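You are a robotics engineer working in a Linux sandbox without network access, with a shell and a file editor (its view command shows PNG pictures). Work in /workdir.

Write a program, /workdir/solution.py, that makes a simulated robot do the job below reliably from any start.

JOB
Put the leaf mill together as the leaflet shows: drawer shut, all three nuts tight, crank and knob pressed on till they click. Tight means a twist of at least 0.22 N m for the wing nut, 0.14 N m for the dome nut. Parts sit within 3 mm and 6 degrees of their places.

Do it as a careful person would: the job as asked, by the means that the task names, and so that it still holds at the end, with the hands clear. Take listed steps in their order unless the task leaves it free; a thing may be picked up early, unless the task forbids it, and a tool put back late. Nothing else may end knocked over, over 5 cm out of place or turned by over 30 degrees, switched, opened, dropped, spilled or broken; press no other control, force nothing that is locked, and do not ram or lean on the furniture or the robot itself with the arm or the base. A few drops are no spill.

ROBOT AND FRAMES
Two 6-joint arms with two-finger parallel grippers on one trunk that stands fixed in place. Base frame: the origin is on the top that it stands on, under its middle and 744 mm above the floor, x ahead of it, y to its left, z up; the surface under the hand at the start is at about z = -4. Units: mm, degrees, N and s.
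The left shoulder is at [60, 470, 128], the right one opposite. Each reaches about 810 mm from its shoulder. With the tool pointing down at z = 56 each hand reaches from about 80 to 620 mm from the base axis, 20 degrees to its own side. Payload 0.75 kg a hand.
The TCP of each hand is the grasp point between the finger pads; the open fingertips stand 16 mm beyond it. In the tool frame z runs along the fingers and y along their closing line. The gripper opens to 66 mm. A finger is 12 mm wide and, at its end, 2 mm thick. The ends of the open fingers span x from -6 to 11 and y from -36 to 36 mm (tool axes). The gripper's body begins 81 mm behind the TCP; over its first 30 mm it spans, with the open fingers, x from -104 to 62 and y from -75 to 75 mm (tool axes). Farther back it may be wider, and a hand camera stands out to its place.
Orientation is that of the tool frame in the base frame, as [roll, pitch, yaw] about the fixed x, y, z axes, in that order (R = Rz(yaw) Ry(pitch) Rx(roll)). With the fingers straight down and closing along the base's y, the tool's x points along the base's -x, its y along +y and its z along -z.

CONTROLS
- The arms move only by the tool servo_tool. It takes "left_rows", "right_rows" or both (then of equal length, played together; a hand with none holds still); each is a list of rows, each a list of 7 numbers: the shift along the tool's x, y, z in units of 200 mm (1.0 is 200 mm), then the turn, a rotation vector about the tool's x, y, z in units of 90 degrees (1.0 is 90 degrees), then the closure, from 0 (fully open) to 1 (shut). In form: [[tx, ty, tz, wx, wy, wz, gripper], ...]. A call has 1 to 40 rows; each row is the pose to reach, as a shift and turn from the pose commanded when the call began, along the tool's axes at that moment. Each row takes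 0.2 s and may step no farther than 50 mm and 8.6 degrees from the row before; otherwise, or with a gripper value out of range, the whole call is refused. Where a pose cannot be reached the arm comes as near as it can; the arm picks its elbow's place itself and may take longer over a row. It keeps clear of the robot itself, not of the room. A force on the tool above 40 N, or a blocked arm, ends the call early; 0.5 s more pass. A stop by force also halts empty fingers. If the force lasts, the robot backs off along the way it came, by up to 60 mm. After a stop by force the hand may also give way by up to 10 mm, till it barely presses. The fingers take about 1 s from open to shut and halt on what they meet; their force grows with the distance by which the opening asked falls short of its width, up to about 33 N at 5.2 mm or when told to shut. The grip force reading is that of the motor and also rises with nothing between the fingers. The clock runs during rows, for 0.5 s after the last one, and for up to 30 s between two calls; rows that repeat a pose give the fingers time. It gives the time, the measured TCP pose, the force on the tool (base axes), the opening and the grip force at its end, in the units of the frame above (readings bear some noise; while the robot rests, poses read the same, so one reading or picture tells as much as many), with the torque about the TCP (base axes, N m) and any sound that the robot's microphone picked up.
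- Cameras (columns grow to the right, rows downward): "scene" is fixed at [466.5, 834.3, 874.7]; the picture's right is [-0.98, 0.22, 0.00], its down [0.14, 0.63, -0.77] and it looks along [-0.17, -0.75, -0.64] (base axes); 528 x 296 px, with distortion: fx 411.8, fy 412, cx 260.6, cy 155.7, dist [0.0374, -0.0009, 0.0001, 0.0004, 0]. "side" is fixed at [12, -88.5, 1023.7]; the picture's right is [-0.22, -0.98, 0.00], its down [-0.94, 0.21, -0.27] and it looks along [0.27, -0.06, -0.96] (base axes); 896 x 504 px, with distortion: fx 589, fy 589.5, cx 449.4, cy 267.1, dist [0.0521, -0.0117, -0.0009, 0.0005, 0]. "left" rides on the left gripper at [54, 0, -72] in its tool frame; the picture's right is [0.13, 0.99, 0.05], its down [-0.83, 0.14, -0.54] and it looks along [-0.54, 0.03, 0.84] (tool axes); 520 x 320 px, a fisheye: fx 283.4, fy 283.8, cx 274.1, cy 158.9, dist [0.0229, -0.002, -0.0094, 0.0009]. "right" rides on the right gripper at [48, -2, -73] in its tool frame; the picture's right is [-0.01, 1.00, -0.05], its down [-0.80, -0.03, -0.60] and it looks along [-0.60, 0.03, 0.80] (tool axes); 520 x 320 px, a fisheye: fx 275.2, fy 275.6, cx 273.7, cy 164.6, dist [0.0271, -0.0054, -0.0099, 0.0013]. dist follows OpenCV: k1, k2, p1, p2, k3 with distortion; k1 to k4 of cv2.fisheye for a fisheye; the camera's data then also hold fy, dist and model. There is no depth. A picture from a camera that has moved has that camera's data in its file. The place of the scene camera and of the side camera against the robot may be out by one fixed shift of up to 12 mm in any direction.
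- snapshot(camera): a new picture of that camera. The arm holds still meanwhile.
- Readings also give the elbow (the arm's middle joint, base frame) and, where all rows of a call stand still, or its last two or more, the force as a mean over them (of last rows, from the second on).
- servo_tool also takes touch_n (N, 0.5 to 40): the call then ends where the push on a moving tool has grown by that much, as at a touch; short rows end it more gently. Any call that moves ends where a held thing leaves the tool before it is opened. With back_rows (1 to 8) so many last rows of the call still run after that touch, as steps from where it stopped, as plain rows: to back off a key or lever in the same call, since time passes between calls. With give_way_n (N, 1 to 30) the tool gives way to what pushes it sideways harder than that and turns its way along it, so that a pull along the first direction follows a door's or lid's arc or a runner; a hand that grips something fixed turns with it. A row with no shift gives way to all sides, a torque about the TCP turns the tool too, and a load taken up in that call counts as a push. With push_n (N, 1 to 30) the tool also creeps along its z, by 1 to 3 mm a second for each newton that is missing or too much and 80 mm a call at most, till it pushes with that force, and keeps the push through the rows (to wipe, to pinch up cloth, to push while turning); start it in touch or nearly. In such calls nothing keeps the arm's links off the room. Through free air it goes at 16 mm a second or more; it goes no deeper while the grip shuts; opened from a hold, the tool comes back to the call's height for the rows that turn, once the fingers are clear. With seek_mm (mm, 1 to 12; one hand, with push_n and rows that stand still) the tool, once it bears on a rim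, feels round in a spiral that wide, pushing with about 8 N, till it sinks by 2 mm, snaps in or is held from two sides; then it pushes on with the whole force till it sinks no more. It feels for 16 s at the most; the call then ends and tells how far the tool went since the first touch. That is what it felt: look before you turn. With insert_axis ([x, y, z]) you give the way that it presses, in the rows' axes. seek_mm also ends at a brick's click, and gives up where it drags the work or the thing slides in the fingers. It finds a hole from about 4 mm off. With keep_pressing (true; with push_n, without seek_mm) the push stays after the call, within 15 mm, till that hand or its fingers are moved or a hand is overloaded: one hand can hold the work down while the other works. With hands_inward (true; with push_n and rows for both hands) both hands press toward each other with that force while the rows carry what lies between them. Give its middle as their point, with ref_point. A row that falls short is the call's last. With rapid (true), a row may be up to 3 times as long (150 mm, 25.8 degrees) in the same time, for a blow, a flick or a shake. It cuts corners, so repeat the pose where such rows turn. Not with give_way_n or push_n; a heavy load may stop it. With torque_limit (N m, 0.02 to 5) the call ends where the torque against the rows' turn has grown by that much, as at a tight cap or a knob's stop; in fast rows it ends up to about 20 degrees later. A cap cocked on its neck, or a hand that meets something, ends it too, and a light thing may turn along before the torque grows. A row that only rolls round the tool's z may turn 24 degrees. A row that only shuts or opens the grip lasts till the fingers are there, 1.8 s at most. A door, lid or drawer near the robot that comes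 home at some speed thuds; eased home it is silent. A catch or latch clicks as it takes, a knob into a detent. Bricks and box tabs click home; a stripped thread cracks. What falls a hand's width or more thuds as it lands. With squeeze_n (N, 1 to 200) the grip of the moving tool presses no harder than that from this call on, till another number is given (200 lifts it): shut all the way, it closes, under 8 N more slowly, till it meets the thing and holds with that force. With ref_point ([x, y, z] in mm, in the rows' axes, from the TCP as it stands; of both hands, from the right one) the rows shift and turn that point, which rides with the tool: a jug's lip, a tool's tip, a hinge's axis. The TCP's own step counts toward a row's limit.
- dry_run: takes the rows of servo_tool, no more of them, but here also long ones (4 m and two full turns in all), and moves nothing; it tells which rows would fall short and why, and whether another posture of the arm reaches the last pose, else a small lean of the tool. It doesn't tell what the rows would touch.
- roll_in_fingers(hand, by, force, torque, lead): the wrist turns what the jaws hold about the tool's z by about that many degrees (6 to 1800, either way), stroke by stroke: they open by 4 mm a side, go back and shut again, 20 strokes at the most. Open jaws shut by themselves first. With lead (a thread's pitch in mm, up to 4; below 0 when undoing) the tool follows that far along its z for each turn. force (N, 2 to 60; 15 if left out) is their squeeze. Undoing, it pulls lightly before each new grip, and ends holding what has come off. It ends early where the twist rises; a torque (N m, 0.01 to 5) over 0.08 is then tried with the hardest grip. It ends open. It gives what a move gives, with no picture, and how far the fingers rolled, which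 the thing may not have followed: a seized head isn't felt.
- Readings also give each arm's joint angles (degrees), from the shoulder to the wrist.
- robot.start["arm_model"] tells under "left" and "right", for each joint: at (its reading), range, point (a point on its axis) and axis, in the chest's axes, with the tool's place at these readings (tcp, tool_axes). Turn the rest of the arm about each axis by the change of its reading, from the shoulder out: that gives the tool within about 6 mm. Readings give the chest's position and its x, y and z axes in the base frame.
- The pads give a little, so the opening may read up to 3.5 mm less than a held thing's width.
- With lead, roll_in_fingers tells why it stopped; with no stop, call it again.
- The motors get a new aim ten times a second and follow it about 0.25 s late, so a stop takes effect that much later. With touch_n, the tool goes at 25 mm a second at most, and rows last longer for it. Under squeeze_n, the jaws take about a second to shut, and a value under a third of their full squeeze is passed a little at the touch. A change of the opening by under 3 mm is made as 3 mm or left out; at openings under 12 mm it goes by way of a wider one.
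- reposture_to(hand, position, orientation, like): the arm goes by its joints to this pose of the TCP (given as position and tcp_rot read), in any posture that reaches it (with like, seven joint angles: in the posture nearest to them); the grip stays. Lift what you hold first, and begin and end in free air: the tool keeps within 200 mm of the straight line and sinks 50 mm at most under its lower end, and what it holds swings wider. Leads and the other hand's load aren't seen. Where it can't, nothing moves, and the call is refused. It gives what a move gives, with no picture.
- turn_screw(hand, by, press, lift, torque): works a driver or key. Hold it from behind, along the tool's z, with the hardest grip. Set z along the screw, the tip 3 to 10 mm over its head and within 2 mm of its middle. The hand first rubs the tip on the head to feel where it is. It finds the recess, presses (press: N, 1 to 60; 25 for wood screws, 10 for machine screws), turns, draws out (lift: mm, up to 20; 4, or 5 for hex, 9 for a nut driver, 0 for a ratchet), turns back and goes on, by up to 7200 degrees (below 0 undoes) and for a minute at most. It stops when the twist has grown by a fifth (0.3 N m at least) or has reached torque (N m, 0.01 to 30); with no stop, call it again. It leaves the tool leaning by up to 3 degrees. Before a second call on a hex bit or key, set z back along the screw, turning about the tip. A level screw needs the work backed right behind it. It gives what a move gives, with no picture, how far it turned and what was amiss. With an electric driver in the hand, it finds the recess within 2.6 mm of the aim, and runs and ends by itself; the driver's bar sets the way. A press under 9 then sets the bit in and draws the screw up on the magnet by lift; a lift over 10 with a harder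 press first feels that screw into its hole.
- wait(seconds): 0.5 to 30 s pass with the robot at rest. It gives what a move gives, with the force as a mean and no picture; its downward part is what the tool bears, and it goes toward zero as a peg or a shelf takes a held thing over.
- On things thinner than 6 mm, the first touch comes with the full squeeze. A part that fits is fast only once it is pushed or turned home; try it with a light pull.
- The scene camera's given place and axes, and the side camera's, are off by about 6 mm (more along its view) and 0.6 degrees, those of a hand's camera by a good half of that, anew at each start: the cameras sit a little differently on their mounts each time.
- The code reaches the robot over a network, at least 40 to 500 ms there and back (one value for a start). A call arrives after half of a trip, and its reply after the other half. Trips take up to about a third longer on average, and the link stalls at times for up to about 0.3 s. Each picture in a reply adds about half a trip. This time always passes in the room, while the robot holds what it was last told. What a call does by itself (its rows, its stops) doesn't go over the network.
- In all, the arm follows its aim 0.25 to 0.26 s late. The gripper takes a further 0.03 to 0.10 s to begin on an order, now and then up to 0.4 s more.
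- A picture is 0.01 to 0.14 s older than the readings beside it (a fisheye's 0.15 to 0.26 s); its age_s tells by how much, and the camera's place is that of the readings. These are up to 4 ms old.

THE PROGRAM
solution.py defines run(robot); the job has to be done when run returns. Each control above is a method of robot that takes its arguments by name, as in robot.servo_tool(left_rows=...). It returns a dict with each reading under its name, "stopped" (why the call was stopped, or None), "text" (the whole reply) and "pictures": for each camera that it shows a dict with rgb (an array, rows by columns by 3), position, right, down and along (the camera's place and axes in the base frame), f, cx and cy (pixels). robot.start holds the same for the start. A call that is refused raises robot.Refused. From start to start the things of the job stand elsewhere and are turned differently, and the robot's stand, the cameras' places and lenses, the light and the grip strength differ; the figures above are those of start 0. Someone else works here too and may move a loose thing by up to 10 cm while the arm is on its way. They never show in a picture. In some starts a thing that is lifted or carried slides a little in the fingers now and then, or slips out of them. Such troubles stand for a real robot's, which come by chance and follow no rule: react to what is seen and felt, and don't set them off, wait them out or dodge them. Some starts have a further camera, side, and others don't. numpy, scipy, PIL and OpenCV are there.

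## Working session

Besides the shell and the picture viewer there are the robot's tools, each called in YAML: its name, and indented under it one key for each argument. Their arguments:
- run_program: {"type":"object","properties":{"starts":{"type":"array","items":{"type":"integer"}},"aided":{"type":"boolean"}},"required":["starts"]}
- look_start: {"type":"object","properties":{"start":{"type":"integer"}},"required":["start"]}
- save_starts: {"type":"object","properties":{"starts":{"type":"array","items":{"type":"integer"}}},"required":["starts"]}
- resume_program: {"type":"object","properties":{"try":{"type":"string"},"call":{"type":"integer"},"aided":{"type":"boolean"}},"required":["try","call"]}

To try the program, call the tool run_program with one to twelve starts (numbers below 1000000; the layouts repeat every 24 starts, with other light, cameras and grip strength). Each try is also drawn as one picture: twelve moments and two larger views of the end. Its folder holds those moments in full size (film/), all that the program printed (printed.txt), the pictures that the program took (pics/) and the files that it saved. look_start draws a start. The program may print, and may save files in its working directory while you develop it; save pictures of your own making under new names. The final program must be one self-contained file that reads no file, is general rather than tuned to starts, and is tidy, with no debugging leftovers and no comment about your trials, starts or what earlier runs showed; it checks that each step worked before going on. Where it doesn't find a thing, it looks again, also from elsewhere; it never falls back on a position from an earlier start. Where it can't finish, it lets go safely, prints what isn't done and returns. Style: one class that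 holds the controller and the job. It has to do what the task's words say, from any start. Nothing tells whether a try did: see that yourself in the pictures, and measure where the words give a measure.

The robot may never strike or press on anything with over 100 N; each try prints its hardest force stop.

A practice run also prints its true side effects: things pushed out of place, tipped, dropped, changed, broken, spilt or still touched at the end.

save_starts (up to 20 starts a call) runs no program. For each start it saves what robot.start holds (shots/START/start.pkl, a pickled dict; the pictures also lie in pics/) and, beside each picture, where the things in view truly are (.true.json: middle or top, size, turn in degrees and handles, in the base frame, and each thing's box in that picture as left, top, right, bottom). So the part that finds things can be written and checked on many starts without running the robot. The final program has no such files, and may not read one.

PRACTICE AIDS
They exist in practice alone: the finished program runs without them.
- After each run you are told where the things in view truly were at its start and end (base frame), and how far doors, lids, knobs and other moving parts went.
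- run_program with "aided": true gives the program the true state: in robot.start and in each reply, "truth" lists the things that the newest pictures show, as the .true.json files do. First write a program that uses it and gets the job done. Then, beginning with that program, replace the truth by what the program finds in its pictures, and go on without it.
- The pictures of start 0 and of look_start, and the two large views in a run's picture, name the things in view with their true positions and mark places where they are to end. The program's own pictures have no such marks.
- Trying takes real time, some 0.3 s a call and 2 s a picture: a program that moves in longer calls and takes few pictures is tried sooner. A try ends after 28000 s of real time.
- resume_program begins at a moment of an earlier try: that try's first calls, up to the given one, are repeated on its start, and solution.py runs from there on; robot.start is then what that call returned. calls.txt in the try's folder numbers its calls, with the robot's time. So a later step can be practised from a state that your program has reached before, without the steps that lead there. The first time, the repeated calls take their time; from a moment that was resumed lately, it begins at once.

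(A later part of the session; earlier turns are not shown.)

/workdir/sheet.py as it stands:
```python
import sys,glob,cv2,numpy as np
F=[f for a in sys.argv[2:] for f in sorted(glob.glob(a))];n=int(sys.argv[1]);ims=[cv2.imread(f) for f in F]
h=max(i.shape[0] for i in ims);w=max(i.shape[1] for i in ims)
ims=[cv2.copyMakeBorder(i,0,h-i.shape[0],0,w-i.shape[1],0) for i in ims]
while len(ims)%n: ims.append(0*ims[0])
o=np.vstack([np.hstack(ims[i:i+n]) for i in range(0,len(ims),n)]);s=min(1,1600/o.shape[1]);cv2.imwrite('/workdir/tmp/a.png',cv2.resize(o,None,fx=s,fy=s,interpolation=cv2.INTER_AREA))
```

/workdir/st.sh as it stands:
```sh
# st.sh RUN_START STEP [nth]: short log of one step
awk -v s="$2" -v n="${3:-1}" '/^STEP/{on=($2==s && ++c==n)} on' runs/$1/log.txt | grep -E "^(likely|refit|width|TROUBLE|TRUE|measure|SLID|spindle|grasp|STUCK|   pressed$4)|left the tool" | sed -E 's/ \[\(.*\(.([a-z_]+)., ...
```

```bash
cd /workdir && sed -n 249,400p src/z3_job.py
```

```text
        if not through and not thing.on_mill and self.in_mill(arm.tool @ arm.grip)[2] > step.stops[0] - 5:
            raise Trouble(f"the {thing.name} doesn't go on")
        thing.on_mill = True
        return goal if through else None

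    def is_seated(self, step, margin=2.2):
        """Sees whether a part that is on the mill has come down to its place."""
        thing, goal = step.thing, self.goal_of(step)
        if step.name == "spindle":
            quality = self.find_spindle()
        else:
            tilt, high = 3 if step.name == "hopper" else 1.5, (thing.pose - goal)[2, 3]
            starts, fits = [shifted(thing.pose, EZ * max(0, -high)), upright(goal[:3, 3], heading(thing.pose[:3, 0]))], []
            for thing.pose in starts[:1 + (high > 9)]:
                fits.append((self.measure(thing, [1, 1, 3, tilt, tilt, 2 * bool(thing.kind.period)]), thing.pose))
            quality, thing.pose = max(fits, key=lambda fitted: fitted[0])
        if quality < (0.15 if step.name in ("dome nut", "knob") else 0.25 - 0.02 * step.tries):
            raise Lost(thing)
        high = (thing.pose - goal)[2, 3] - 0.4 * step.tries
        seated = high < margin and arccos(thing.pose[2, 2]) < (3 + 0.5 * step.tries if step.name == "hopper" else 6)
        if seated and high < 2.2 and step.name != "spindle":
            thing.pose = upright((*thing.pose[:2, 3], goal[2, 3]), heading(thing.pose[:3, 0]))
        return seated

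    def ease_in(self, step, goal):
        """Presses the load down lightly. Where it stands on the rim of a close seat, it is tried a little aside."""
        arm = self.right
        for tries in range(10 if step.tight and step.name != "crank" else 1):
            tool = shifted(goal, turn(EZ * (60 + 137.5 * tries)) @ EX * 0.45 * tries ** 0.5) @ inverse(arm.grip)
            if tries:
                self.press(0 * EZ)
                self.settle(arm, shifted(tool, EZ * ((arm.tool - tool)[2, 3] + 2)), 0.7)
            for force in (5, 10)[:1 + bool(step.tight)]:
                self.press(-EZ * force, tool)
                print("   pressed", round(force), (arm.tool @ arm.grip - goal)[:3, 3].round(1)) #D
            if (arm.tool - tool)[2, 3] < 2.4:
                return

    def press_home(self, step, goal):
        """Presses a tight part down with a fingertip on each side of its rim. Returns how high it is left."""
        arm, thing, axes = self.right, step.thing, (goal @ inverse(self.right.grip))[:3, :3]
        top = np.append(thing.pose[:2, 3], goal[2, 3] + thing.form.top * self.scale)
        if step.name == "crank":
            top[2] = self.seat(0, CRANK_TOP)[2, 3]
        end = pose(top, axes) @ pose(EX * np.clip(axes[2, 0] * 20, -5, 5) - PAD)
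        self.settle(arm, shifted(end, EZ * 9), 1.5)
        self.open_to(arm, step.rim * self.scale - 2)
        self.settle(arm, shifted(end, EZ * 7), 0.7)
        self.glide(arm, end, 3, push=0 * EZ)
        for force in (8, 15, 21, 26, 30, 33, 36, 39):
            if self.clicked or arm.force[2] > 32 or not self.press(-EZ * force, end):
                break
            print("   pressed", round(force), arm.force[2], (arm.tool - end)[:3, 3].round(1)) #D
        high = 0 if self.clicked else (arm.tool - end)[2, 3]
        self.press(0 * EZ)
        self.glide(arm, shifted(arm.tool, EZ * 6), 4)
        self.open_to(arm, arm.opening + 8)
        return high

    def mount(self, step):
        """Puts a part in its place and presses it home."""
        arm, thing, high = self.right, step.thing, 0.0
        if (on_spindle(step) or step.name == "spindle" and thing.pose[2, 2] > 0.9) and not thing.on_mill:
            if self.find_spindle() < 0.21:
                raise Trouble("the spindle isn't seen") if on_spindle(step) else Lost(thing)
        if (goal := self.bring(step)) is not None:
            self.ease_in(step, goal)
        if step.name == "spindle" and self.in_mill(arm.tool @ arm.grip)[2] < step.z - 2.2 - step.tries / 2:
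            thing.on_mill, step.tries = False, step.tries + 1
            self.glide(arm, shifted(arm.tool, EZ * 40), 6)
            raise Trouble("the spindle has gone down beside its bearing")
        self.press(0 * EZ)
        self.release(arm, 4, 3)
        if step.tight and goal is not None and not self.clicked:
            high = self.press_home(step, goal)
        self.glide(arm, shifted(arm.tool, EZ * (self.seat(0, step.stops[0] + 15) - arm.tool @ arm.grip)[2, 3]), 8)
        unheard = step.name == "crank" and not self.clicked and step.tries < 2
        if not self.is_seated(step, 4 if self.clicked else 2.2) or high > 2 + 0.4 * step.tries or unheard:
            raise Trouble(f"the {thing.name} isn't home")

    def fit_knob(self, step):
        """Sets the knob on its pin and squeezes it home against the crank's underside, which spares the spindle."""
        arm, knob = self.right, step.thing
        self.turn_crank(0, 5)
        if not knob.on_mill or not self.is_seated(step, 8):
            self.bring(step)
            self.release(arm, 4, 35)
            self.find_crank()
            step.tight = 4.5  # let go, it slides down as far as its catch
            knob.pose = shifted(self.goal_of(step), EZ * step.tight)
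            if not self.is_seated(step, 8):
                raise Trouble("the knob sticks on its pin")
        if not self.clicked:
            middle = apply(self.named("crank").pose, np.array([0, -CRANK_THROW, 23]) * self.scale)
            level = pose(middle, self.mill.pose[:3, :3] @ hand_axes(90, 90) @ turn(EZ * 90)) @ pose(EZ * 10 - PAD)
            arm.closure = 0.0
            self.travel(arm, level @ pose(EZ * -50))
            try:
                self.settle(arm, level @ pose(EZ * -30), 1.5)
                self.show(self.look(arm), [knob, self.named("crank")], "pinch", False) #D
                self.settle(arm, level, 1)
                self.show(self.look(arm), [knob, self.named("crank")], "pinch", False) #D
                self.open_to(arm, 0)
                self.show(self.look(arm), [knob, self.named("crank")], "pinch", False); self.tell("crank") #D
                for force in (4, 8, 0):
                    if not self.clicked or not force:
                        self.press(-EZ * force, level)
                squeezed = arm.opening / self.scale
                print("squeezed", squeezed, self.clicked) #D
            finally:
                self.open_to(arm, 66)
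                self.glide(arm, level @ pose(EZ * -50))
            if not self.clicked and (step.tries < 2 or abs(squeezed - 44.6) > 1.5):
                raise Trouble("the knob hasn't clicked")
        knob.pose = self.goal_of(step)

    # ------------------------------------------------------------ the drawer

    def drawer_way(self):
        """Points on the stretch of table that the drawer passes over."""
        return apply(self.mill.pose, table_grid((FRONT - 116, -48), (FRONT, 49), 4, 12).reshape(-1, 3) * self.scale)

    def insert_drawer(self, step):
        """Clears the way and sets the drawer half into its opening."""
        arm, drawer, way = self.right, step.thing, cKDTree(self.drawer_way())
        self.check_place(self.seat(0, 0, FRONT - 58)[:3, 3], 60, drawer)
        for other in self.steps[1:]:
            if way.query(apply(other.thing.pose, other.thing.form.skin * self.scale))[0].min() < 6 and not self.move_aside(other):
                raise Trouble(f"the {other.name} lies in the drawer's way")
        grasp, drawer.pose, mouth = self.prepare(step)
        self.take(arm, drawer, grasp)
        self.travel(arm, shifted(mouth @ inverse(arm.grip), EZ * 20 - EX * 4))
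        self.check_load(arm)
        self.check_grip(arm)
        self.settle(arm, shifted(mouth @ inverse(arm.grip), EZ * 5))
        self.feed(mouth)
        if not self.lead([mouth @ pose((depth, 0, 0.7)) for depth in (9, 15, 48)], mouth[:3, 0]):
            self.feed(mouth @ pose((-4, 0, 1)))
            raise Trouble("the drawer doesn't go in")
        drawer.on_mill = True
        self.release(arm, 4, 50)

    def fit_drawer(self, step):
        """Inserts the drawer and pushes it shut with the fingertips."""
        arm, drawer = self.right, step.thing
        if not drawer.on_mill:
            self.insert_drawer(step)
        start, end = (self.seat(0, SILL + 17, x) @ fingertips(0, 15) for x in (self.in_mill(drawer.pose)[0] - 45, FRONT - 30))
        arm.closure = 0.5
        self.travel(arm, shifted(start, EZ * 40))
        self.settle(arm, start, 1.5)
        self.open_to(arm, 0)
```

```bash
cd /workdir && cat src/z2_see.py
```

```text
    # ------------------------------------------------------------ seeing

    def look(self, arm):
        """Takes a picture with a hand's camera."""
        picture = self.robot.snapshot(camera=arm.name)["pictures"][arm.name]
        if len(arm.mounts) < 10:
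            axes = np.transpose([picture["right"], picture["down"], picture["along"]])
            arm.mounts.append(inverse(arm.read) @ pose(picture["position"], axes))
            mean = np.mean(arm.mounts, axis=0)
            arm.mount = pose(mean[:3, 3], Rotation.from_matrix(mean[:3, :3]).as_matrix())
            arm.focal = np.array([picture["f"], picture["fy"]])
        view = SimpleNamespace(arm=arm, joints=arm.joints, rgb=np.asarray(picture["rgb"], np.uint8),
                               dist=picture["dist"], middle=np.array([picture["cx"], picture["cy"]]))
        view.opening = arm.opening #D
        place_view(view)
        view.edges, view.clear = edge_field(view.rgb), clear_of_fingers(view, arm.opening)
        return view

    def look_at(self, arm, spot, count=2, distance=125.0, yaw=None):
        """Pictures of a spot from about that far and from different sides, the first one towards yaw."""
        yaws, leans, ranges = np.mgrid[0:360:20, -20:21:10, 0:121:30].reshape(3, -1)
        tools = np.array([pose(spot, hand_axes(*angles)) @ pose((distance + more) * np.array([0.62, 0, -0.78]) - [50, 0, -72])
                          for *angles, more in zip(yaws, leans, ranges)])
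        joints, points = joints_for(arm, tools), hand_points(66)
        merit = -ranges / 30 - np.abs(leans) / 25 - np.abs(joints[:, 5]) / 200
        lowest = self.table + np.where(np.abs(tools[:, 1, 3] + 130) < 410, 55, 115)  # other kits lie to both sides
        merit[(leeway(joints) < 4) | (tools[:, 2, 3] < lowest) | (self.cramping(arm, tools) > 0)] = -np.inf
        clearance, wanted, views = self.room(), heading(-arm.tool[:3, 0]) if yaw is None else yaw, []
        while len(views) < count and np.isfinite(merit.max()):
            best = np.argmax(merit - np.abs(wrapped(yaws - wanted)) / (200 if yaw is None else 30))
            if clearance(shifted(tools[best], np.outer((0, 40), EZ)), points).min() > 14:
                self.travel(arm, tools[best])
                if arm.closure:
                    self.open_to(arm, 66)
                views.append(self.look(arm))
                merit -= np.maximum(0, 1 - np.abs(wrapped(yaws - yaws[best])) / 80) * 6
            merit[best] = -np.inf
        return views

    def survey(self):
        """Pictures of the whole table, taken with both hands."""
        views = []
        for arm in (self.left, self.right):
            if self.things:
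                self.make_way_for(arm)
            elif arm.tool[2, 3] < 310:
                self.glide(arm, within_reach(arm, shifted(arm.tool[None], EZ * (320 - arm.tool[2, 3])))[0], 20)
            arm.closure = 0.0
            for x, y, z, yaw, lean, roll in LOOKOUTS[arm.name]:
                tool = pose((x, y, z), hand_axes(yaw, lean) @ turn(EX * roll))
                if self.things:
                    self.travel(arm, within_reach(arm, shifted(tool[None], EZ * max(0, 275 - z)))[0])
                else:
                    self.swing(arm, tool)
                views.append(self.look(arm))
        return views

    def calibrate(self, views, rounds):
        self.table, disagreement = calibrate(self.arms, views, self.table, rounds)
        print("cal", self.table, disagreement) #D
        for arm in self.arms:
            arm.tool = tool_poses(arm.name, arm.joints[None], arm.errors)[0]
        if disagreement > 1:
            raise Trouble("the pictures of the table don't agree")

    def new_thing(self, name):
        return SimpleNamespace(name=name, kind=KINDS[name], form=self.forms[name], scale=self.scale, pose=None,
                               on_mill=False, tried=[])

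    def named(self, name):
        return next(thing for thing in self.things if thing.name == name)

    def nearer_arm(self, spot):
        return self.left if length((spot - shoulder("right"))[:2]) > 560 and spot[1] > 0 else self.right

    def neighbours(self, thing, frame):
        """The things that may hide some of this one."""
        reach = thing.form.radius + thing.form.top * length(frame[:2, 2])
        return [other for other in self.things if other is not thing and length(
            other.pose[:2, 3] - frame[:2, 3]) < other.form.radius + other.form.top + reach]

    def likeness(self, thing, frame, views):
        """How well edges and colour in the views bear out a thing at that pose: over 0.4 if it is there."""
        return agreement(thing, frame, views, others=self.neighbours(thing, frame))[0] - min(0.33, colour_penalty(
            thing, tint_at(apply(frame, thing.form.core * thing.scale), views)))

    def is_free(self, thing, frame):
        """Whether a thing could be there without reaching into another, into the leaflet or into the robot."""
        points = apply(frame, thing.form.core * thing.scale)
        x, y, _ = apply(inverse(self.mill.pose), middle := points.mean(0))
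        off_robot = length((middle - [0 * EZ, *map(shoulder, SIDES)])[:, :2]).min()
        return off_robot > 60 and not (x > (188 if thing.name == "spindle" else 205) and -230 < y < 200) and not any(
            is_solid(other.form, apply(inverse(other.pose), points) / other.scale).mean() > 0.15
            for other in self.neighbours(thing, frame))

    def likely_poses(self, thing, chart, views, rests, propped=()):
        """The likeliest poses of a thing at different places on the chart, the best one first.
        It may lie in one of the propped ways only next to another thing."""
        results, clearance, skin = [], self.room(thing), thing.form.skin * thing.scale
        for number, rest in enumerate((*rests, *propped)):
            leans, period = number >= len(rests), thing.kind.period if abs(rest[2, 2]) > 0.9999 else 360
            yaws = np.arange(0, period or 1, min(12, 240 / length(apply(rest, thing.form.points)[:, :2]).max()))
            spots = (frame for _, frame in chart.spots(thing, rest, yaws, 60)
                     if self.is_free(thing, frame) and (not leans or clearance(frame, skin) < 20))
            for frame in islice(spots, 3 if leans else 5):
                near, middle = nearest_views(thing, frame, views, 6 if propped else 4), middle_of(thing, frame)
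                if period and not leans and thing.form.radius < 25 > thing.form.top:
                    turns = upright(middle, np.arange(0, period, 12)) @ shifted(frame, -middle)
                    frame = max(turns, key=lambda turned: agreement(thing, turned, near)[0])
                frame, quality = fit(thing, frame, near, [3, 3, 2 * leans, 6 * leans, 6 * leans, 8 * bool(period)],
                                     reaches=(4, 3, 2, 1.2)[0 if leans else 2:], about=pose(middle))
                merit = self.likeness(thing, frame, near) + quality / 2 - (0.68 if leans else 0.47 if rest[2, 2] > 0.99 else 0.55)
                edges = sum(len(seen_edges(thing, frame, view)) for view in near) / max(1, len(near))
                results.append((max(merit, merit * edges) if propped else merit, frame))  # more edges explained count more
        found = []
        for _, frame in sorted(results, key=lambda result: -result[0]):
            if all(length(middle_of(thing, frame) - middle_of(thing, better)) > 30 for better in found):
                found.append(frame)
        print("likely", thing.name, *[f"{f[:2, 3].round()}{arccos(f[2, 2]):.0f}" for f in found[:2]]) #D
        return found

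    def chart_things(self, views):
        """Finds the mill's base, which tells the size of all parts, and then the parts."""
        chart = Chart(views, self.table, *TABLE)
        self.mill, guesses = self.new_thing("base"), []
        for self.mill.scale in np.arange(0.9, 1.15, 0.02):
            guesses.append((*chart.spots(self.mill, pose(EZ * self.table), np.arange(-16, 17, 2), 1)[0], self.mill.scale))
        _, frame, self.mill.scale = max(guesses, key=lambda guess: guess[0])
        self.mill.pose, _ = fit(self.mill, frame, nearest_views(self.mill, frame, views, 8), [5, 5, 0, 0, 0, 5], grow=3)
        self.scale, self.things = self.mill.scale, [self.mill]
        for name in list(KINDS)[1:]:
            for _ in range(KINDS[name].count):
                thing = self.new_thing(name)
                if name == "spindle":
                    thing.pose = self.in_peg_block()
                else:
                    rest = pose(EZ * (self.table + PLATE_REST * self.scale * (name == "clamp plate")))
                    thing.pose = self.likely_poses(thing, chart, views, [rest])[0]
                self.things.append(thing)

    def in_peg_block(self):
        return shifted(self.named("peg block").pose, EZ * 4.5 * self.scale)

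    def find_things(self):
        """Finds everything from high up. Then closer views refine the calibration and the base's place."""
        views = self.survey()
        self.calibrate(views, CALIBRATION_ROUNDS)
        self.chart_things(views)
        close = self.look_at(self.right, self.seat(0, DECK)[:3, 3], 5, 170)
        spots = [thing.pose[:3, 3] for thing in self.things if thing.form.radius < 30]
        for arm in self.arms:
            self.make_way_for(arm)
            own = [spot for spot in spots if self.nearer_arm(spot) is arm] + [np.array([x, 40, self.table]) for x in (170, 330)]
            for number, spot in enumerate(sorted(own, key=lambda spot: abs(spot[1]))):
                views += self.look_at(arm, spot, 1, 164, heading(spot - shoulder(arm.name)) + 70 * (number % 3 - 1))
        self.make_way_for(self.right)
        table = self.table
        self.calibrate(views + close, CALIBRATION_ROUNDS[-1:])
        for thing in self.things:
            thing.pose = shifted(thing.pose, EZ * (self.table - table))
        self.mill.pose, quality = fit(self.mill, self.mill.pose, close, [3, 3, 0.05, 0, 0, 3], grow=2, reaches=(2, 1.5, 1.2))
        print("base", quality, self.mill.pose[:3, 3], heading(self.mill.pose[:3, 0]), self.mill.scale, self.scale) #D
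        if quality < 0.2:
            raise Trouble("the mill's base isn't found")
        self.scale = self.mill.scale
        for thing in self.things:
            thing.scale = self.scale
        self.plate_rest = apply(self.named("clamp plate").pose, table_grid((-55, -80), (56, 81), 10, 0).reshape(-1, 3))

    def refit(self, thing, views):
        """Fits a resting thing anew near where it was last seen. Tells whether it is there."""
        if thing.name == "spindle" and thing.pose[2, 2] > 0.9:
            there = self.refit(self.named("peg block"), views)
            waist = apply(self.in_peg_block(), EZ * 14)
            way = unit(apply(thing.pose, EZ * 130) - waist)
            thing.pose = pose(waist - 14 * way, turn(np.degrees(np.cross(thing.pose[:3, 2], way))) @ thing.pose[:3, :3])
            return there
        others, turns = self.neighbours(thing, thing.pose), thing.kind.period > 0 or abs(thing.pose[2, 2]) < 0.99
        frame, _ = locate(thing, thing.pose, views, [3, 3, 0, 0, 0, 4 * turns], others, pose(thing.pose[:3, 3]))
        likeness = self.likeness(thing, frame, views)
        print("refit", thing.name, round(likeness, 2), frame[:3, 3] - thing.pose[:3, 3]) #D
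        if likeness > 0.27:
            thing.pose = frame
        for view in views: self.show(view, thing, "pre") #D
        return likeness > 0.27

    def find_again(self, thing):
        """Looks for a thing where it was last seen, then round there, and then all over the table."""
        step, last = next(step for step in self.steps if step.thing is thing), thing.pose
        thing.on_mill = length((last - self.goal_of(step))[:2, 3]) < 15 and step.name != "drawer"
        if thing.on_mill:
            with suppress(Lost):
                self.is_seated(step)
                return
        thing.on_mill, spot = False, np.append(last[:2, 3], self.table)
        if thing.name == "spindle" and self.find_spindle() > 0.24:
            return
        rests, found = [shifted(rest, EZ * self.table) for rest in resting_poses(thing)], [(0.27, None)]
        if thing.name == "clamp plate":
            rests.append(pose(EZ * (self.table + PLATE_REST * self.scale)))
        propped = propped_poses(thing, rests)
        if self.off_mill(spot) < 20:
            propped += [shifted(rest, EZ * DECK * self.scale) for rest in rests]
        for wide in (False, True):
            self.make_way_for(arm := self.nearer_arm(spot))
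            views = self.survey() if wide else self.look_at(arm, spot, 4, 270)
            chart = Chart(views, self.table, *(TABLE if wide else np.clip([spot[:2] - 270, spot[:2] + 270], *TABLE)))
            for rank, thing.pose in enumerate(self.likely_poses(thing, chart, views, rests, propped)[:2 + wide]):
                found.append((self.inspect(thing, views, rests, propped) - 0.08 * bool(rank), thing.pose))
                if found[-1][0] > 0.37:
                    return
        best = max(found, key=lambda candidate: candidate[0])[1]
        thing.pose = last if best is None else best
        if best is None:
            raise Trouble(f"the {thing.name} isn't found")

    def inspect(self, thing, far_views, rests, propped):
        """Sees from close by how a thing lies that has been spotted from afar. Returns its likeness."""
        middle, size = middle_of(thing, thing.pose), max(thing.form.radius, thing.form.top / 2)
        self.make_way_for(arm := self.nearer_arm(middle))
        close = self.look_at(arm, middle, 3, 125 + size)
        views = close + nearest_views(thing, thing.pose, [view for view in far_views if view.arm is arm], 3)
        chart = Chart(views, self.table, middle - size - 60, middle + size + 60)
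        thing.pose = (self.likely_poses(thing, chart, views, rests, propped) or [thing.pose])[0]
        if thing.name == "spindle":
            self.find_ends(thing, views)
        for other in self.neighbours(thing, thing.pose):
            if other.kind.grasps and not other.on_mill and self.likeness(other, other.pose, close) < 0.25:
                self.refit(other, close)
        return np.median([self.likeness(thing, thing.pose, [view]) for view in close]) if self.refit(thing, close) else 0

    def find_ends(self, spindle, views):
        """Finds the ends of the spindle where it lies. Its brightness jumps where the thread begins."""
        def jump(frame):
            stretches = [apply(frame, np.outer((z, z + 1), EZ) * self.scale) for z in range(128, 137, 2)]
            return sum(np.abs(np.diff([tint_at(points, [view])[0] for points in stretches])).max() for view in views)

        moves = pose(np.outer(np.arange(-60, 61), spindle.pose[:3, 2]))
        best = moves[agreement(spindle, spindle.pose, views, self.neighbours(spindle, spindle.pose), moves).argmax()] @ spindle.pose
        spindle.pose = max(best, best @ pose(EZ * SPINDLE_LENGTH * self.scale, turn(EX * 180)), key=jump)

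    def check_place(self, spot, radius, left_out):
        """Makes sure that nothing has been moved on to a place: the loose things round it are where they were."""
        near = [thing for thing in self.things if thing.kind.grasps and not thing.on_mill and thing is not left_out
                and length((thing.pose[:3, 3] - spot)[:2]) < 100 + radius + thing.form.radius]
        self.make_way_for(arm := self.nearer_arm(spot))
        views = self.look_at(arm, spot, 3, 300) if near else []
        for thing in near:
            if self.likeness(thing, thing.pose, nearest_views(thing, thing.pose, views, 2)) < 0.25:
                self.make_way_for(arm := self.nearer_arm(thing.pose[:3, 3]))
                if not self.refit(thing, self.look_at(arm, thing.pose[:3, 3], 1, 170 + thing.form.radius)):
                    raise Lost(thing)

    def check_grip(self, arm):
        """Sees how the load sits in the fingers. Its weight may have drawn it down, which looks much like
        a shift towards the camera, or round if it is held off its middle."""
        thing, view, pads, held = arm.load, self.look(arm), arm.tool @ pose(PAD - 4 * EZ), arm.tool @ arm.grip
        play = {"hopper": [1.5, 0.7, 0.7, 2, 2.5, 6], "drawer": [1.5, 0.4, 0.3, 0.3, 1, 1], "spindle": [0, 0.4, 0, 0.3, 0, 0]
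                }.get(thing.name, [1.5, 0.4, 0.15, 0.3, 0.5, 1.0 * bool(thing.kind.period)])
        middle, small = thing.form.middle * thing.scale, max(thing.form.radius, thing.form.top) < 40
        plumb = upright(pads[:3, 3], heading(pads[:3, 1]) - 90)
        swing = 8 * (abs(apply(inverse(plumb) @ held, middle)[0]) > 10)
        firm, quality = locate(thing, held, [view], play, about=pads)
        spread = [play[0] / 4, play[1], 3, play[3], play[4] + swing, play[5]]
        loose, loose_quality = locate(thing, shifted(held, EZ * -2), [view], spread, about=plumb)
        sunk, shift = (apply(firm, middle) - apply(loose, middle))[2], (inverse(pads) @ firm @ inverse(held) @ pads)[0, 3]
        slid = sunk > 1 and loose_quality - quality > (-0.03 if abs(shift) > 1 else 0.18 + 0.06 * small)
        thing.pose = loose if slid else firm
        d = inverse(arm.tool) @ thing.pose #D
        print("SLID\n" * int(slid) + "grip", thing.name, round(quality, 2), round(loose_quality, 2), round(shift, 1), round(sunk, 1), d[:3, 3] - arm.grip[:3, 3], turn_of(d[:3, :3] @ arm.grip[:3, :3].T)) #D
        arm.grip = inverse(arm.tool) @ thing.pose
        self.show(view, thing, "held") #D

    def find_spindle(self):
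        """Sees how the spindle leans in its foot bearing or its peg block. Returns the share of its edges matched."""
        spindle = self.named("spindle")
        foot, play = (self.seat(0, SPINDLE_FOOT), 0.2) if spindle.on_mill else (self.in_peg_block(), 1)
        self.make_way_for(self.right)
        tip, views, others = SimpleNamespace(form=self.forms["spindle's tip"], scale=self.scale), [], self.neighbours(spindle, foot)
        for most in (3.6, 8):  # the shaft mirrors its surroundings, so the tip is looked for first
            views += self.look_at(self.right, apply(foot, EZ * 133 * self.scale), 2, 135)
            frame, quality = max((locate(tip, foot @ pose(axes=turn(lean)), views, [0, 0, 0.3, 1.3, 1.3, 0], others)
                                  for lean in flat_grid(most, 2.5)), key=lambda fitted: fitted[1])
            if quality > 0.27:
                break
        old = spindle.pose #D
        spindle.pose, _ = fit(spindle, pose(foot[:3, 3], frame[:3, :3]), views, [play, play, 0.05, 0.5, 0.5, 0], others, (2, 1.2))
        print("spindle", round(quality, 2), "tip", spindle.pose[:2, 2] * 145, "moved", (spindle.pose - old)[:2, 2] * 145) #D
        for view in views: self.show(view, spindle, "spin") #D
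        self.tell("spindle") #D
        return quality

    def measure(self, thing, spread, yaw=None, about=None):
        """Sees from two sides how a part sits on the mill. Returns the share of its edges matched."""
        top = apply(thing.pose, thing.form.middle * [1, 1, 1.7] * thing.scale)
        views = self.look_at(self.right, top, 2, 120 + thing.form.radius / 2, yaw)
        near, far = (locate(thing, thing.pose, views, np.multiply(spread, wider), self.neighbours(thing, thing.pose), about)
                     for wider in (1, [2, 2, 3, 2, 2, 4]))
        thing.pose, quality = far if far[1] > near[1] + 0.1 else near
        print("measure", thing.name, round(near[1], 2), round(far[1], 2), apply(inverse(self.mill.pose), thing.pose[:3, 3]) / self.scale, turn_of((inverse(self.mill.pose) @ thing.pose)[:3, :3])[2].round(1), "tilt", arccos(thing.pose[2, 2]).round(1)) #D
        for view in views: self.show(view, thing, "seat") #D
        self.tell(thing.name) #D
        return quality
```

```bash
cd /workdir && bash st.sh 050_start94 spindle 1 '|   off' | grep -v ^grasp | head -70
```

```text
spindle 0.38 tip [-2.07 5.48] moved [-2.07 5.48]
TRUE spindle [518, -326, 71] 149 2 [0, 141] mill z [ 3.1 148.56]
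refit peg block 0.48 [ 0.62 -0.54 0 ]
width spindle 6.5 6.8
 off [ 1.3 -0.6 4.3] z 82.5
STUCK spindle 1
 off [1.2 0.1 2.6] z 87.7
 off [2.9 1.9 4 ] z 82.1
STUCK spindle 2
 off [ 0.4 0 -0.9] z 83.7
 off [0.8 0.1 4 ] z 82.1
STUCK spindle 3
 off [ 0.1 0 -0.2] z 84.4
 off [0.7 0.1 4.1] z 82.2
STUCK spindle 4
 off [-0.5 0.1 -0.7] z 84.0
 off [ 0.2 -0.3 3.8] z 81.9
STUCK spindle 5
 off [ 1.5 -0.4 -0.1] z 84.4
 off [-0.2 0.6 4 ] z 82.1
STUCK spindle 6
 off [-0.5 -1.2 -1.2] z 83.5
 off [-0.3 0.3 4 ] z 82.1
STUCK spindle 7
 off [-1.2 -0.2 0.9] z 85.6
 off [-0 0.6 4 ] z 82.1
STUCK spindle 8
 off [1.3 0.1 1.6] z 86.4
 off [1.9 1.4 3.8] z 81.9
STUCK spindle 9
 off [0.2 1.6 1.2] z 85.7
 off [-1 -0.7 -1.7] z 76.3
 off [-0.8 -0.1 -0 ] z 73.0
 off [-1.5 -0.8 -0.6] z 67.4
 off [-1.6 -0.6 -1.8] z 60.6
 pressed 5 [-2 -3.2 -6.3]
TROUBLE the spindle has gone down beside its bearing [('mount', 1780)]
 off [-0.8 1.3 -0.7] z 36.4
 off [2.1 2.7 3.8] z 31.7
STUCK spindle 1
 off [ 1.3 -1 1.6] z 36.0
 off [2.6 2.6 3.2] z 31.1
STUCK spindle 2
 off [ 0.2 -0.6 -0 ] z 33.7
 off [2 1.6 2.6] z 30.4
STUCK spindle 3
 off [ 0.9 -0.6 0.6] z 33.7
 off [0.8 0.1 2.8] z 30.7
STUCK spindle 4
 off [-0.3 -1.6 -0.4] z 32.9
 off [1.3 1.3 1.8] z 29.7
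 off [ 3 -5.6 2.1] z 21.8
 off [-0.1 -0.2 -0.5] z 3.6
spindle 0.16 tip [11.42 18.51] moved [10.72 16.05]
TRUE spindle [519, -391, 0] -49 90 [-5, 6] mill z [-2.06 9.29]
TROUBLE the spindle isn't where it was [('mount', 1774)]
spindle 0.15 tip [11.2 18.97] moved [-0.22 0.45]
TRUE spindle [519, -391, 0] -49 90 [-5, 6] mill z [-2.06 9.29]
likely spindle [ 578 -338]90 [ 327 -344]77
likely spindle [ 473 -431]90 [ 467 -378]100
refit spindle 0.65 [ 1.83 -1 0 ]
      7 grasp spindle right -inf []
      6 grasp spindle left -inf []
      6 grasp spindle right -inf []
      6 grasp spindle left -inf []
      2 grasp crank right 19 (0, 14)
     12 grasp crank right -inf []
refit dome nut 0.77 [1.06 0.51 0 ]
refit crank 0.69 [-0.17 0.67 0 ]
width crank 19.2 20.2
```

```bash
cd /workdir && awk '/^STEP/{on=($2=="spindle")} on' runs/050_start94/log.txt | grep -v ^grasp | head -24 | cut -c1-200; ls runs/050_start94 | head -60 | tr '\n' ' '
```

```text
STEP spindle cpu 46 wall 620
  #277 634s r 20  [486.6, -331.1, 162.3] [-176.4, -0.9, -174.5] F [4.1, 1.5, 0.6] Tz 0.0 o 66.0 0.0 
  #278 634s r 1  [486.6, -331.1, 162.3] [-176.4, -0.9, -174.5] F [4.3, 1.7, 0.0] Tz -0.02 o 66.0 0.0 
      miss [-0.28 -1.31 -0.26]
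  #280 639s r 17  [514.8, -361.7, 163.1] [179.2, -3.5, -94.7] F [-3.4, -1.2, 0.0] Tz -0.02 o 66.0 0.0 
      miss [0.69 0.75 0.39]
spindle 0.38 tip [-2.07  5.48] moved [-2.07  5.48]
TRUE spindle [518.0, -326.0, 71.0] 149.0 2 [0.0, 141.0] mill z [  3.1  148.56]
  #282 645s r 20  [519.8, -334.5, 182.2] [-175.3, 2.7, 147.5] F [-2.1, -0.1, -1.6] Tz 0.03 o 21.3 0.1 
  #283 647s r 7  [520.7, -328.8, 182.6] [-176.3, 4.6, 128.4] F [-5.0, -1.0, -1.4] Tz 0.04 o 21.3 0.0 
      miss [-0.1   1.63  0.74]
refit peg block 0.48 [ 0.62 -0.54  0.  ]
  #285 650s r 8  [521.3, -330.0, 162.0] [-176.8, 4.3, 128.4] F [4.0, 2.2, -0.5] Tz -0.03 o 21.3 0.0 
      miss [0.39 0.41 0.25]
  #286 654s r 15  [520.4, -331.4, 98.5] [-176.9, 4.6, 128.8] F [-0.5, 0.3, 1.6] Tz -0.02 o 21.3 0.1 
      miss [-0.35 -0.81 -0.5 ]
  #287 655s r 3  [520.5, -330.3, 98.9] [-177.0, 4.4, 129.2] F [-2.8, -1.7, -0.2] Tz 0.04 o 21.3 0.0 
      miss [-0.25  0.29 -0.1 ]
  #288 657s r 2  [520.5, -329.3, 99.0] [-177.1, 4.2, 129.1] F [-2.7, -1.5, -0.4] Tz 0.0 o 6.5 33.2 
width spindle 6.5 6.8
  #289 659s r 8  [520.1, -329.5, 117.8] [-177.1, 4.2, 128.9] F [0.6, 0.8, -2.1] Tz -0.04 o 6.5 32.7 
      miss [-0.46 -0.22 -1.17]
grip spindle 0.45 0.44 -0.0 -0.2 [-0.   -0.46 -0.  ] [ 0.21 -0.   -0.  ]
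  #291 662s r 8  [520.3, -329.5, 137.9] [-177.1, 4.3, 129.0] F [0.4, 0.1, -1.9] Tz 0.01 o 6.5 32.8 
calls.txt film film.png log.txt pics printed.txt search027.pkl search028.pkl solution.py v001_pre.pkl v001_pre.png v002_held.pkl v002_held.png v003_pre.pkl v003_pre.png v004_held.pkl v004_held.png v005_held.pkl v005_held.png v006_seat.pkl v006_seat.png v007_seat.pkl v007_seat.png v008_pre.pkl v008_pre.png v009_held.pkl v009_held.png v010_held.pkl v010_held.png v011_seat.pkl v011_seat.png v012_seat.pkl v012_seat.png v013_spin.pkl v013_spin.png v014_spin.pkl v014_spin.png v015_pre.pkl v015_pre.png v016_held.pkl v016_held.png v017_held.pkl v017_held.png v018_held.pkl v018_held.png v019_spin.pkl v019_spin.png v020_spin.pkl v020_spin.png v021_spin.pkl v021_spin.png v022_spin.pkl v022_spin.png v023_spin.pkl v023_spin.png v024_spin.pkl v024_spin.png v025_spin.pkl v025_spin.png v026_spin.pkl 
```

```bash
cd /workdir && grep -n -i "spindle\|foot bearing" src/e_parts.py | cut -c1-220; cat harness.py | head -80
```

```text
7:SPINDLE_FOOT, SPINDLE_LENGTH, CRANK_FOOT, CRANK_TOP, CRANK_THROW = 62.4, 145.0, 184.1, 195.0, 78.3
50:        "foot bearing": shape(lathe((0, 0), (8.4, 0), (8.4, 23.4), (4.3, 23.4), (4.3, 4), (0, 4))),
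58:        "spindle": shape(stud(0, SPINDLE_LENGTH, 13)),
59:        "spindle's tip": shape(lathe((0, 118), (3.6, 118, 0), (3.6, 132, 0), (3.9, 133), (3.9, 144, 0), (3, 145), (0, 145)))}
135:    "foot bearing": kind(BRASS, 0, round_pinch(16.8, 14, gap=5) + righting_pinch(16.8, 6, 18) + face_pinch(0, 23.4)),
140:    "spindle": kind((0.05, -0.06, -0.17), 0, pinch(7, 85) + pinch(7, 68, -3.6, leans=(45,)) + pinch(7, 68, 3.6, leans=(-45,))
153:def on_spindle(step):
158:DOWN_STUD, DOWN_SPINDLE = (STUD_TOP, 120, 115, 110, 105, 100), (207.3, 203, 198, 193, 188)
161:    step("foot bearing", 58.7, stops=(SOCKET_TOP,), tight=4.2, rim=12.7),
162:    step("spindle", SPINDLE_FOOT, stops=(82.1, 78, 73, 68)),
163:    step("cone burr", 82.1, stops=(*DOWN_SPINDLE, 183, 178, 173)),
170:    step("flanged bush", 157.8, stops=(*DOWN_SPINDLE, 167), tight=2.5, rim=16),
171:    step("nylon collar", 172.1, stops=DOWN_SPINDLE),
172:    step("crank", CRANK_FOOT, stops=DOWN_SPINDLE[:-1], tight=4.5, rim=15.5),
173:    step("dome nut", 196, stops=DOWN_SPINDLE[:1], tight=7.5),
import os; os.environ['OPENBLAS_NUM_THREADS']='1'
from lib import *
import traceback
class Rob:
    def __init__(s,r): s.drop=s.m=None;s.r=r;s.start=r.start;s.Refused=r.Refused;s.n=0;s.truth=r.start.get('truth');s.t=r.start.get('time_s',0);s.last=r.start
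    def __getattr__(s,k):
        f=getattr(s.r,k)
        def g(**a):
            cut=False
            if k=='servo_tool' and s.drop is not None and s.m and (arm:=next((x for x in s.m.arms if x.load and x.name+'_rows' in a),None)):
                R=a[arm.name+'_rows']
                if s.drop<len(R): a[arm.name+'_rows']=R[:s.drop]+[x[:6]+[0.] for x in (R[s.drop:]+R[-1:]*3)[:3]];s.drop=None;cut=True
                else: s.drop-=len(R)
            r=f(**a);s.n+=1
            if cut:
                r=dict(r,stopped='left',text=r['text']+'\nDROPPED left the tool');r[arm.name+'_opening']=0
            if r.get('truth'): s.truth=r['truth']
            if 'time_s' in r and k!='snapshot':
                s.t=r['time_s'];s.last=r;h='left' if 'left_rows' in a or a.get('hand')=='left' else 'right'
                ex=[l for l in r['text'].split('\n') if not l.startswith(('left','right','chest','time_s','stops so far'))]
                op={x:y for x,y in a.items() if 'rows' not in x}
                print(f"  #{s.n} {s.t:.0f}s {h[0]}",k if k!='servo_tool' else len(a[h+'_rows']),op or '',r[h+'_position'],r[h+'_tcp_rot'],'F',r[h+'_ft_force'],'Tz',r[h+'_wrist_torque'][2],'o',r[h+'_opening'],r[h+'_gripper_force'],ex or r['stopped'] or '')
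            return r
        return g
def slim(v): return SimpleNamespace(**{k:x for k,x in vars(v).items() if k not in('edges','clear')})
def fat(v): v.edges=edge_field(v.rgb);v.clear=clear_of_fingers(v,v.opening);return v
def startno(): return int(os.getcwd().split('start')[-1].split('_')[0].split('/')[0])
NM={'crank knob':'knob','powder drawer':'drawer','copper hopper':'hopper'}
class Dev(MillBuilder):
    k=0
    def show(s,view,things,tag,crop=True):
        things=things if isinstance(things,list) else [things];s.k+=1
        im=overlay(view,[(t,t.pose) for t in things],k=3,pad=30,crop=crop)
        im=fitsize(im,400,300);cv2.putText(im,f'{s.k} {tag}',(3,14),0,.5,(255,255,0));cv2.imwrite(f'v{s.k:03d}_{tag}.png',im[...,::-1])
        pickle.dump((slim2(view),[(t.name,t.pose,t.scale) for t in things+s.things],s.robot.truth),open(f'v{s.k:03d}_{tag}.pkl','wb'))
    def check_grip(s,arm,*a,**k):
        r=super().check_grip(arm,*a,**k);t=arm.load
        for x in s.robot.truth or []:
            if t and NM.get(x['name'],x['name'])==t.name and length(x['centre']-t.pose[:3,3])<60: print('   tip true tilt',x['tilt'],'est',round(float(arccos(t.pose[2,2])),1),'dz',round(x['foot_top_z'][0]-s.z0-(apply(t.pose,t.form.points*t.scale)[:,2].min()-s.table),1))
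        return r
    watch=()
    def feed(s,frame):
        r=super().feed(frame)
        if s.right.load and s.right.load.name in s.watch:
            t=s.right.load;t.pose=s.right.tool@s.right.grip;s.show(s.look(s.right),t,'feed',False);s.tell('spindle','foot bearing',t.name)
        return r
    def likely_poses(s,thing,chart,views,*rests):
        if s.steps[0].thing:
            s.k+=1;pickle.dump(([slim2(v) for v in views],[(t.name,t.pose,t.scale,t.on_mill) for t in s.things],[t is thing for t in s.things].index(True),s.table,s.robot.truth),open(f'search{s.k:03d}.pkl','wb'))
        return super().likely_poses(thing,chart,views,*rests)
    def locked(s,f,*a):
        import fcntl,ctypes
        with open('/workdir/tmp/lock','w') as l:
            fcntl.flock(l,fcntl.LOCK_EX);r=f(*a);ctypes.CDLL(None).malloc_trim(0);return r
    def calibrate(s,*a): return s.locked(super().calibrate,*a)
    def chart_things(s,*a): return s.locked(super().chart_things,*a)
    def tell(s,*names):
        for t in s.robot.truth or []:
            if NM.get(t['name'],t['name']) in names: print('TRUE',t['name'],t['centre'],t['yaw'],t['tilt'],t['foot_top_z'],'mill z',(np.array(t['foot_top_z'])-s.z0)/s.scale)
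    def save(s,tag):
        s.robot.wait(seconds=.5);__import__('ctypes').CDLL(None).malloc_trim(0)
        d={k:v for k,v in vars(s).items() if k not in('robot','views','forms')}
        for t in s.things: t.form=t.kind=None
        os.makedirs('/workdir/state',exist_ok=True)
        pickle.dump((d,s.robot.n),open(f'/workdir/state/{startno()}_{s.robot.t:.1f}_{tag}.pkl','wb'))
        for t in s.things: t.form,t.kind=s.forms[t.name],KINDS[t.name]
        print('SAVED',tag,'call',s.robot.n,s.robot.t)
    def load(s):
        import glob
        if not s.robot.t: s.z0=np.median([t['foot_top_z'][0] for t in s.robot.truth or [{'foot_top_z':[0]}]]);return None
        f=min(glob.glob(f'/workdir/state/{startno()}_*'),key=lambda f:(abs(float(f.split('_')[1])-s.robot.t),-os.path.getmtime(f)))
        d,s.robot.n=pickle.load(open(f,'rb'));vars(s).update(d);print('LOADED',f,s.robot.t)
        for t in s.things: t.form,t.kind=s.forms[t.name],KINDS[t.name]
        s.note(s.robot.start);return f.split('_')[2][:-4]
def slim2(v):
    v=slim(v);v.arm=SimpleNamespace(**{k:x for k,x in vars(v.arm).items() if k!='load'});return v
_F={}
def loadv(f):
    if not _F:_F.update(build_forms())
    v,T,tr=pickle.load(open(f,'rb'));v=fat(v);v.tool=tool_poses(v.arm.name,v.joints[None],v.arm.errors)[0]
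```

```bash
cd /workdir && awk '/^STEP/{on=($2=="spindle")} on' runs/050_start94/log.txt | grep -v ^grasp | sed -n 24,48p | cut -c1-200; bash st.sh 050_start94 foot | grep -v ^grasp; grep -E "^(cal|base)" runs/050_start9[24]/log.txt; python sheet.py 3 runs/050_start94/v01[1-2]_*.png runs/050_start94/v01[5-8]_*.png
```

```text
  #291 662s r 8  [520.3, -329.5, 137.9] [-177.1, 4.3, 129.0] F [0.4, 0.1, -1.9] Tz 0.01 o 6.5 32.8 
      miss [ 0.14 -0.05  0.12]
grip spindle 0.27 0.3 -0.0 2.9 [-0.    0.22 -0.  ] [ 0.09  0.   -0.  ]
  #293 667s r 20  [420.4, -199.8, 156.0] [-178.1, -3.0, -129.8] F [4.0, 2.7, 0.2] Tz 0.02 o 6.5 33.0 
  #294 668s r 2  [420.4, -199.8, 156.0] [-178.1, -3.0, -129.8] F [4.1, 3.1, 0.2] Tz -0.01 o 6.5 33.4 
      miss [-0.17  0.7  -0.91]
  #295 672s r 17  [327.8, -82.5, 183.9] [-176.9, -2.0, -130.1] F [3.1, 3.6, 1.4] Tz 0.02 o 6.5 32.5 
      miss [ 0.32  0.03 -0.52]
grip spindle 0.41 0.42 0.0 2.2 [0.   0.02 0.  ] [-0.12  0.    0.  ]
  #297 675s r 6  [327.0, -81.6, 177.0] [-177.2, -2.0, -130.1] F [3.1, 3.2, 0.1] Tz -0.03 o 6.5 32.9 
      miss [-0.36  0.89  1.28]
  #298 676s r 3  [327.1, -82.4, 176.0] [-177.2, -2.1, -129.6] F [1.9, 3.9, -0.1] Tz -0.03 o 6.5 33.3 
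      miss [-0.26  0.09  0.28]
  #299 678s r 6 {'touch_n': 14} [328.2, -83.1, 173.2] [-176.8, -1.8, -130.1] F [2.1, 2.3, 6.4] Tz -0.01 o 6.5 32.8 
   off [ 1.3 -0.6  4.3] z 82.5
STUCK spindle 1
  #300 680s r 5 {'touch_n': 14} [327.8, -82.9, 178.3] [-176.9, -1.8, -129.9] F [-1.6, -3.1, -1.5] Tz 0.0 o 6.5 33.0 
   off [1.2 0.1 2.6] z 87.7
  #301 682s r 3  [327.2, -82.4, 176.5] [-177.2, -1.8, -130.2] F [0.5, -0.2, 0.5] Tz 0.0 o 6.5 33.2 
      miss [0.24 0.46 0.84]
  #302 684s r 6 {'touch_n': 14} [328.8, -81.9, 172.8] [-176.9, -1.2, -129.8] F [1.5, 1.1, 11.1] Tz 0.02 o 6.5 33.0 
   off [2.9 1.9 4. ] z 82.1
STUCK spindle 2
  #303 686s r 5 {'touch_n': 14} [327.7, -81.8, 174.4] [-177.0, -1.9, -129.8] F [-2.4, -3.2, -0.5] Tz 0.0 o 6.5 33.0 
   off [ 0.4  0.  -0.9] z 83.7
refit foot bearing 0.75 [0.63 0.22 0 ]
width foot bearing 15.6 16.3
 pressed 5 [0 0.2 4.1]
 pressed 10 [-0 0.2 4.1]
 pressed 5 [0.2 0.4 4.1]
 pressed 10 [0.2 0.4 4.1]
 pressed 5 [ 0.2 -0 2.3]
 pressed 10 [-0 -0.6 0.2]
 pressed 8 13.4 [-0.5 -0.2 0.9]
 pressed 15 18.1 [-0.6 -0.3 0.9]
 pressed 21 26.2 [-0.6 -0.4 0.8]
 pressed 26 25.7 [-0.6 -0.5 1.1]
 pressed 30 35.9 [-0.6 -0.5 1.1]
measure foot bearing 0.44 0.45 [-0.07 0.36 59.29] 45 tilt 1.7
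      2 TRUE foot bearing [320, -79, 65] -66 0 [54, 76] mill z [58.81 81.5 ]
runs/050_start92/log.txt:cal -0.854510156689314 0.26550372602754063
runs/050_start92/log.txt:cal -0.9195107750027022 0.3058857896588977
runs/050_start92/log.txt:base 0.4890494028993087 [320.62 -94.9   -0.76] -1.6573890208911988 1.0783893289870055 1.0823784946273196
runs/050_start94/log.txt:cal -4.059704316060176 0.294946722032435
runs/050_start94/log.txt:cal -3.239527172678455 0.32090496151122916
runs/050_start94/log.txt:base 0.4376143503868064 [323.61 -74.55  -2.83] -0.30468817561230477 0.9692836323333572 0.971008910055293
```

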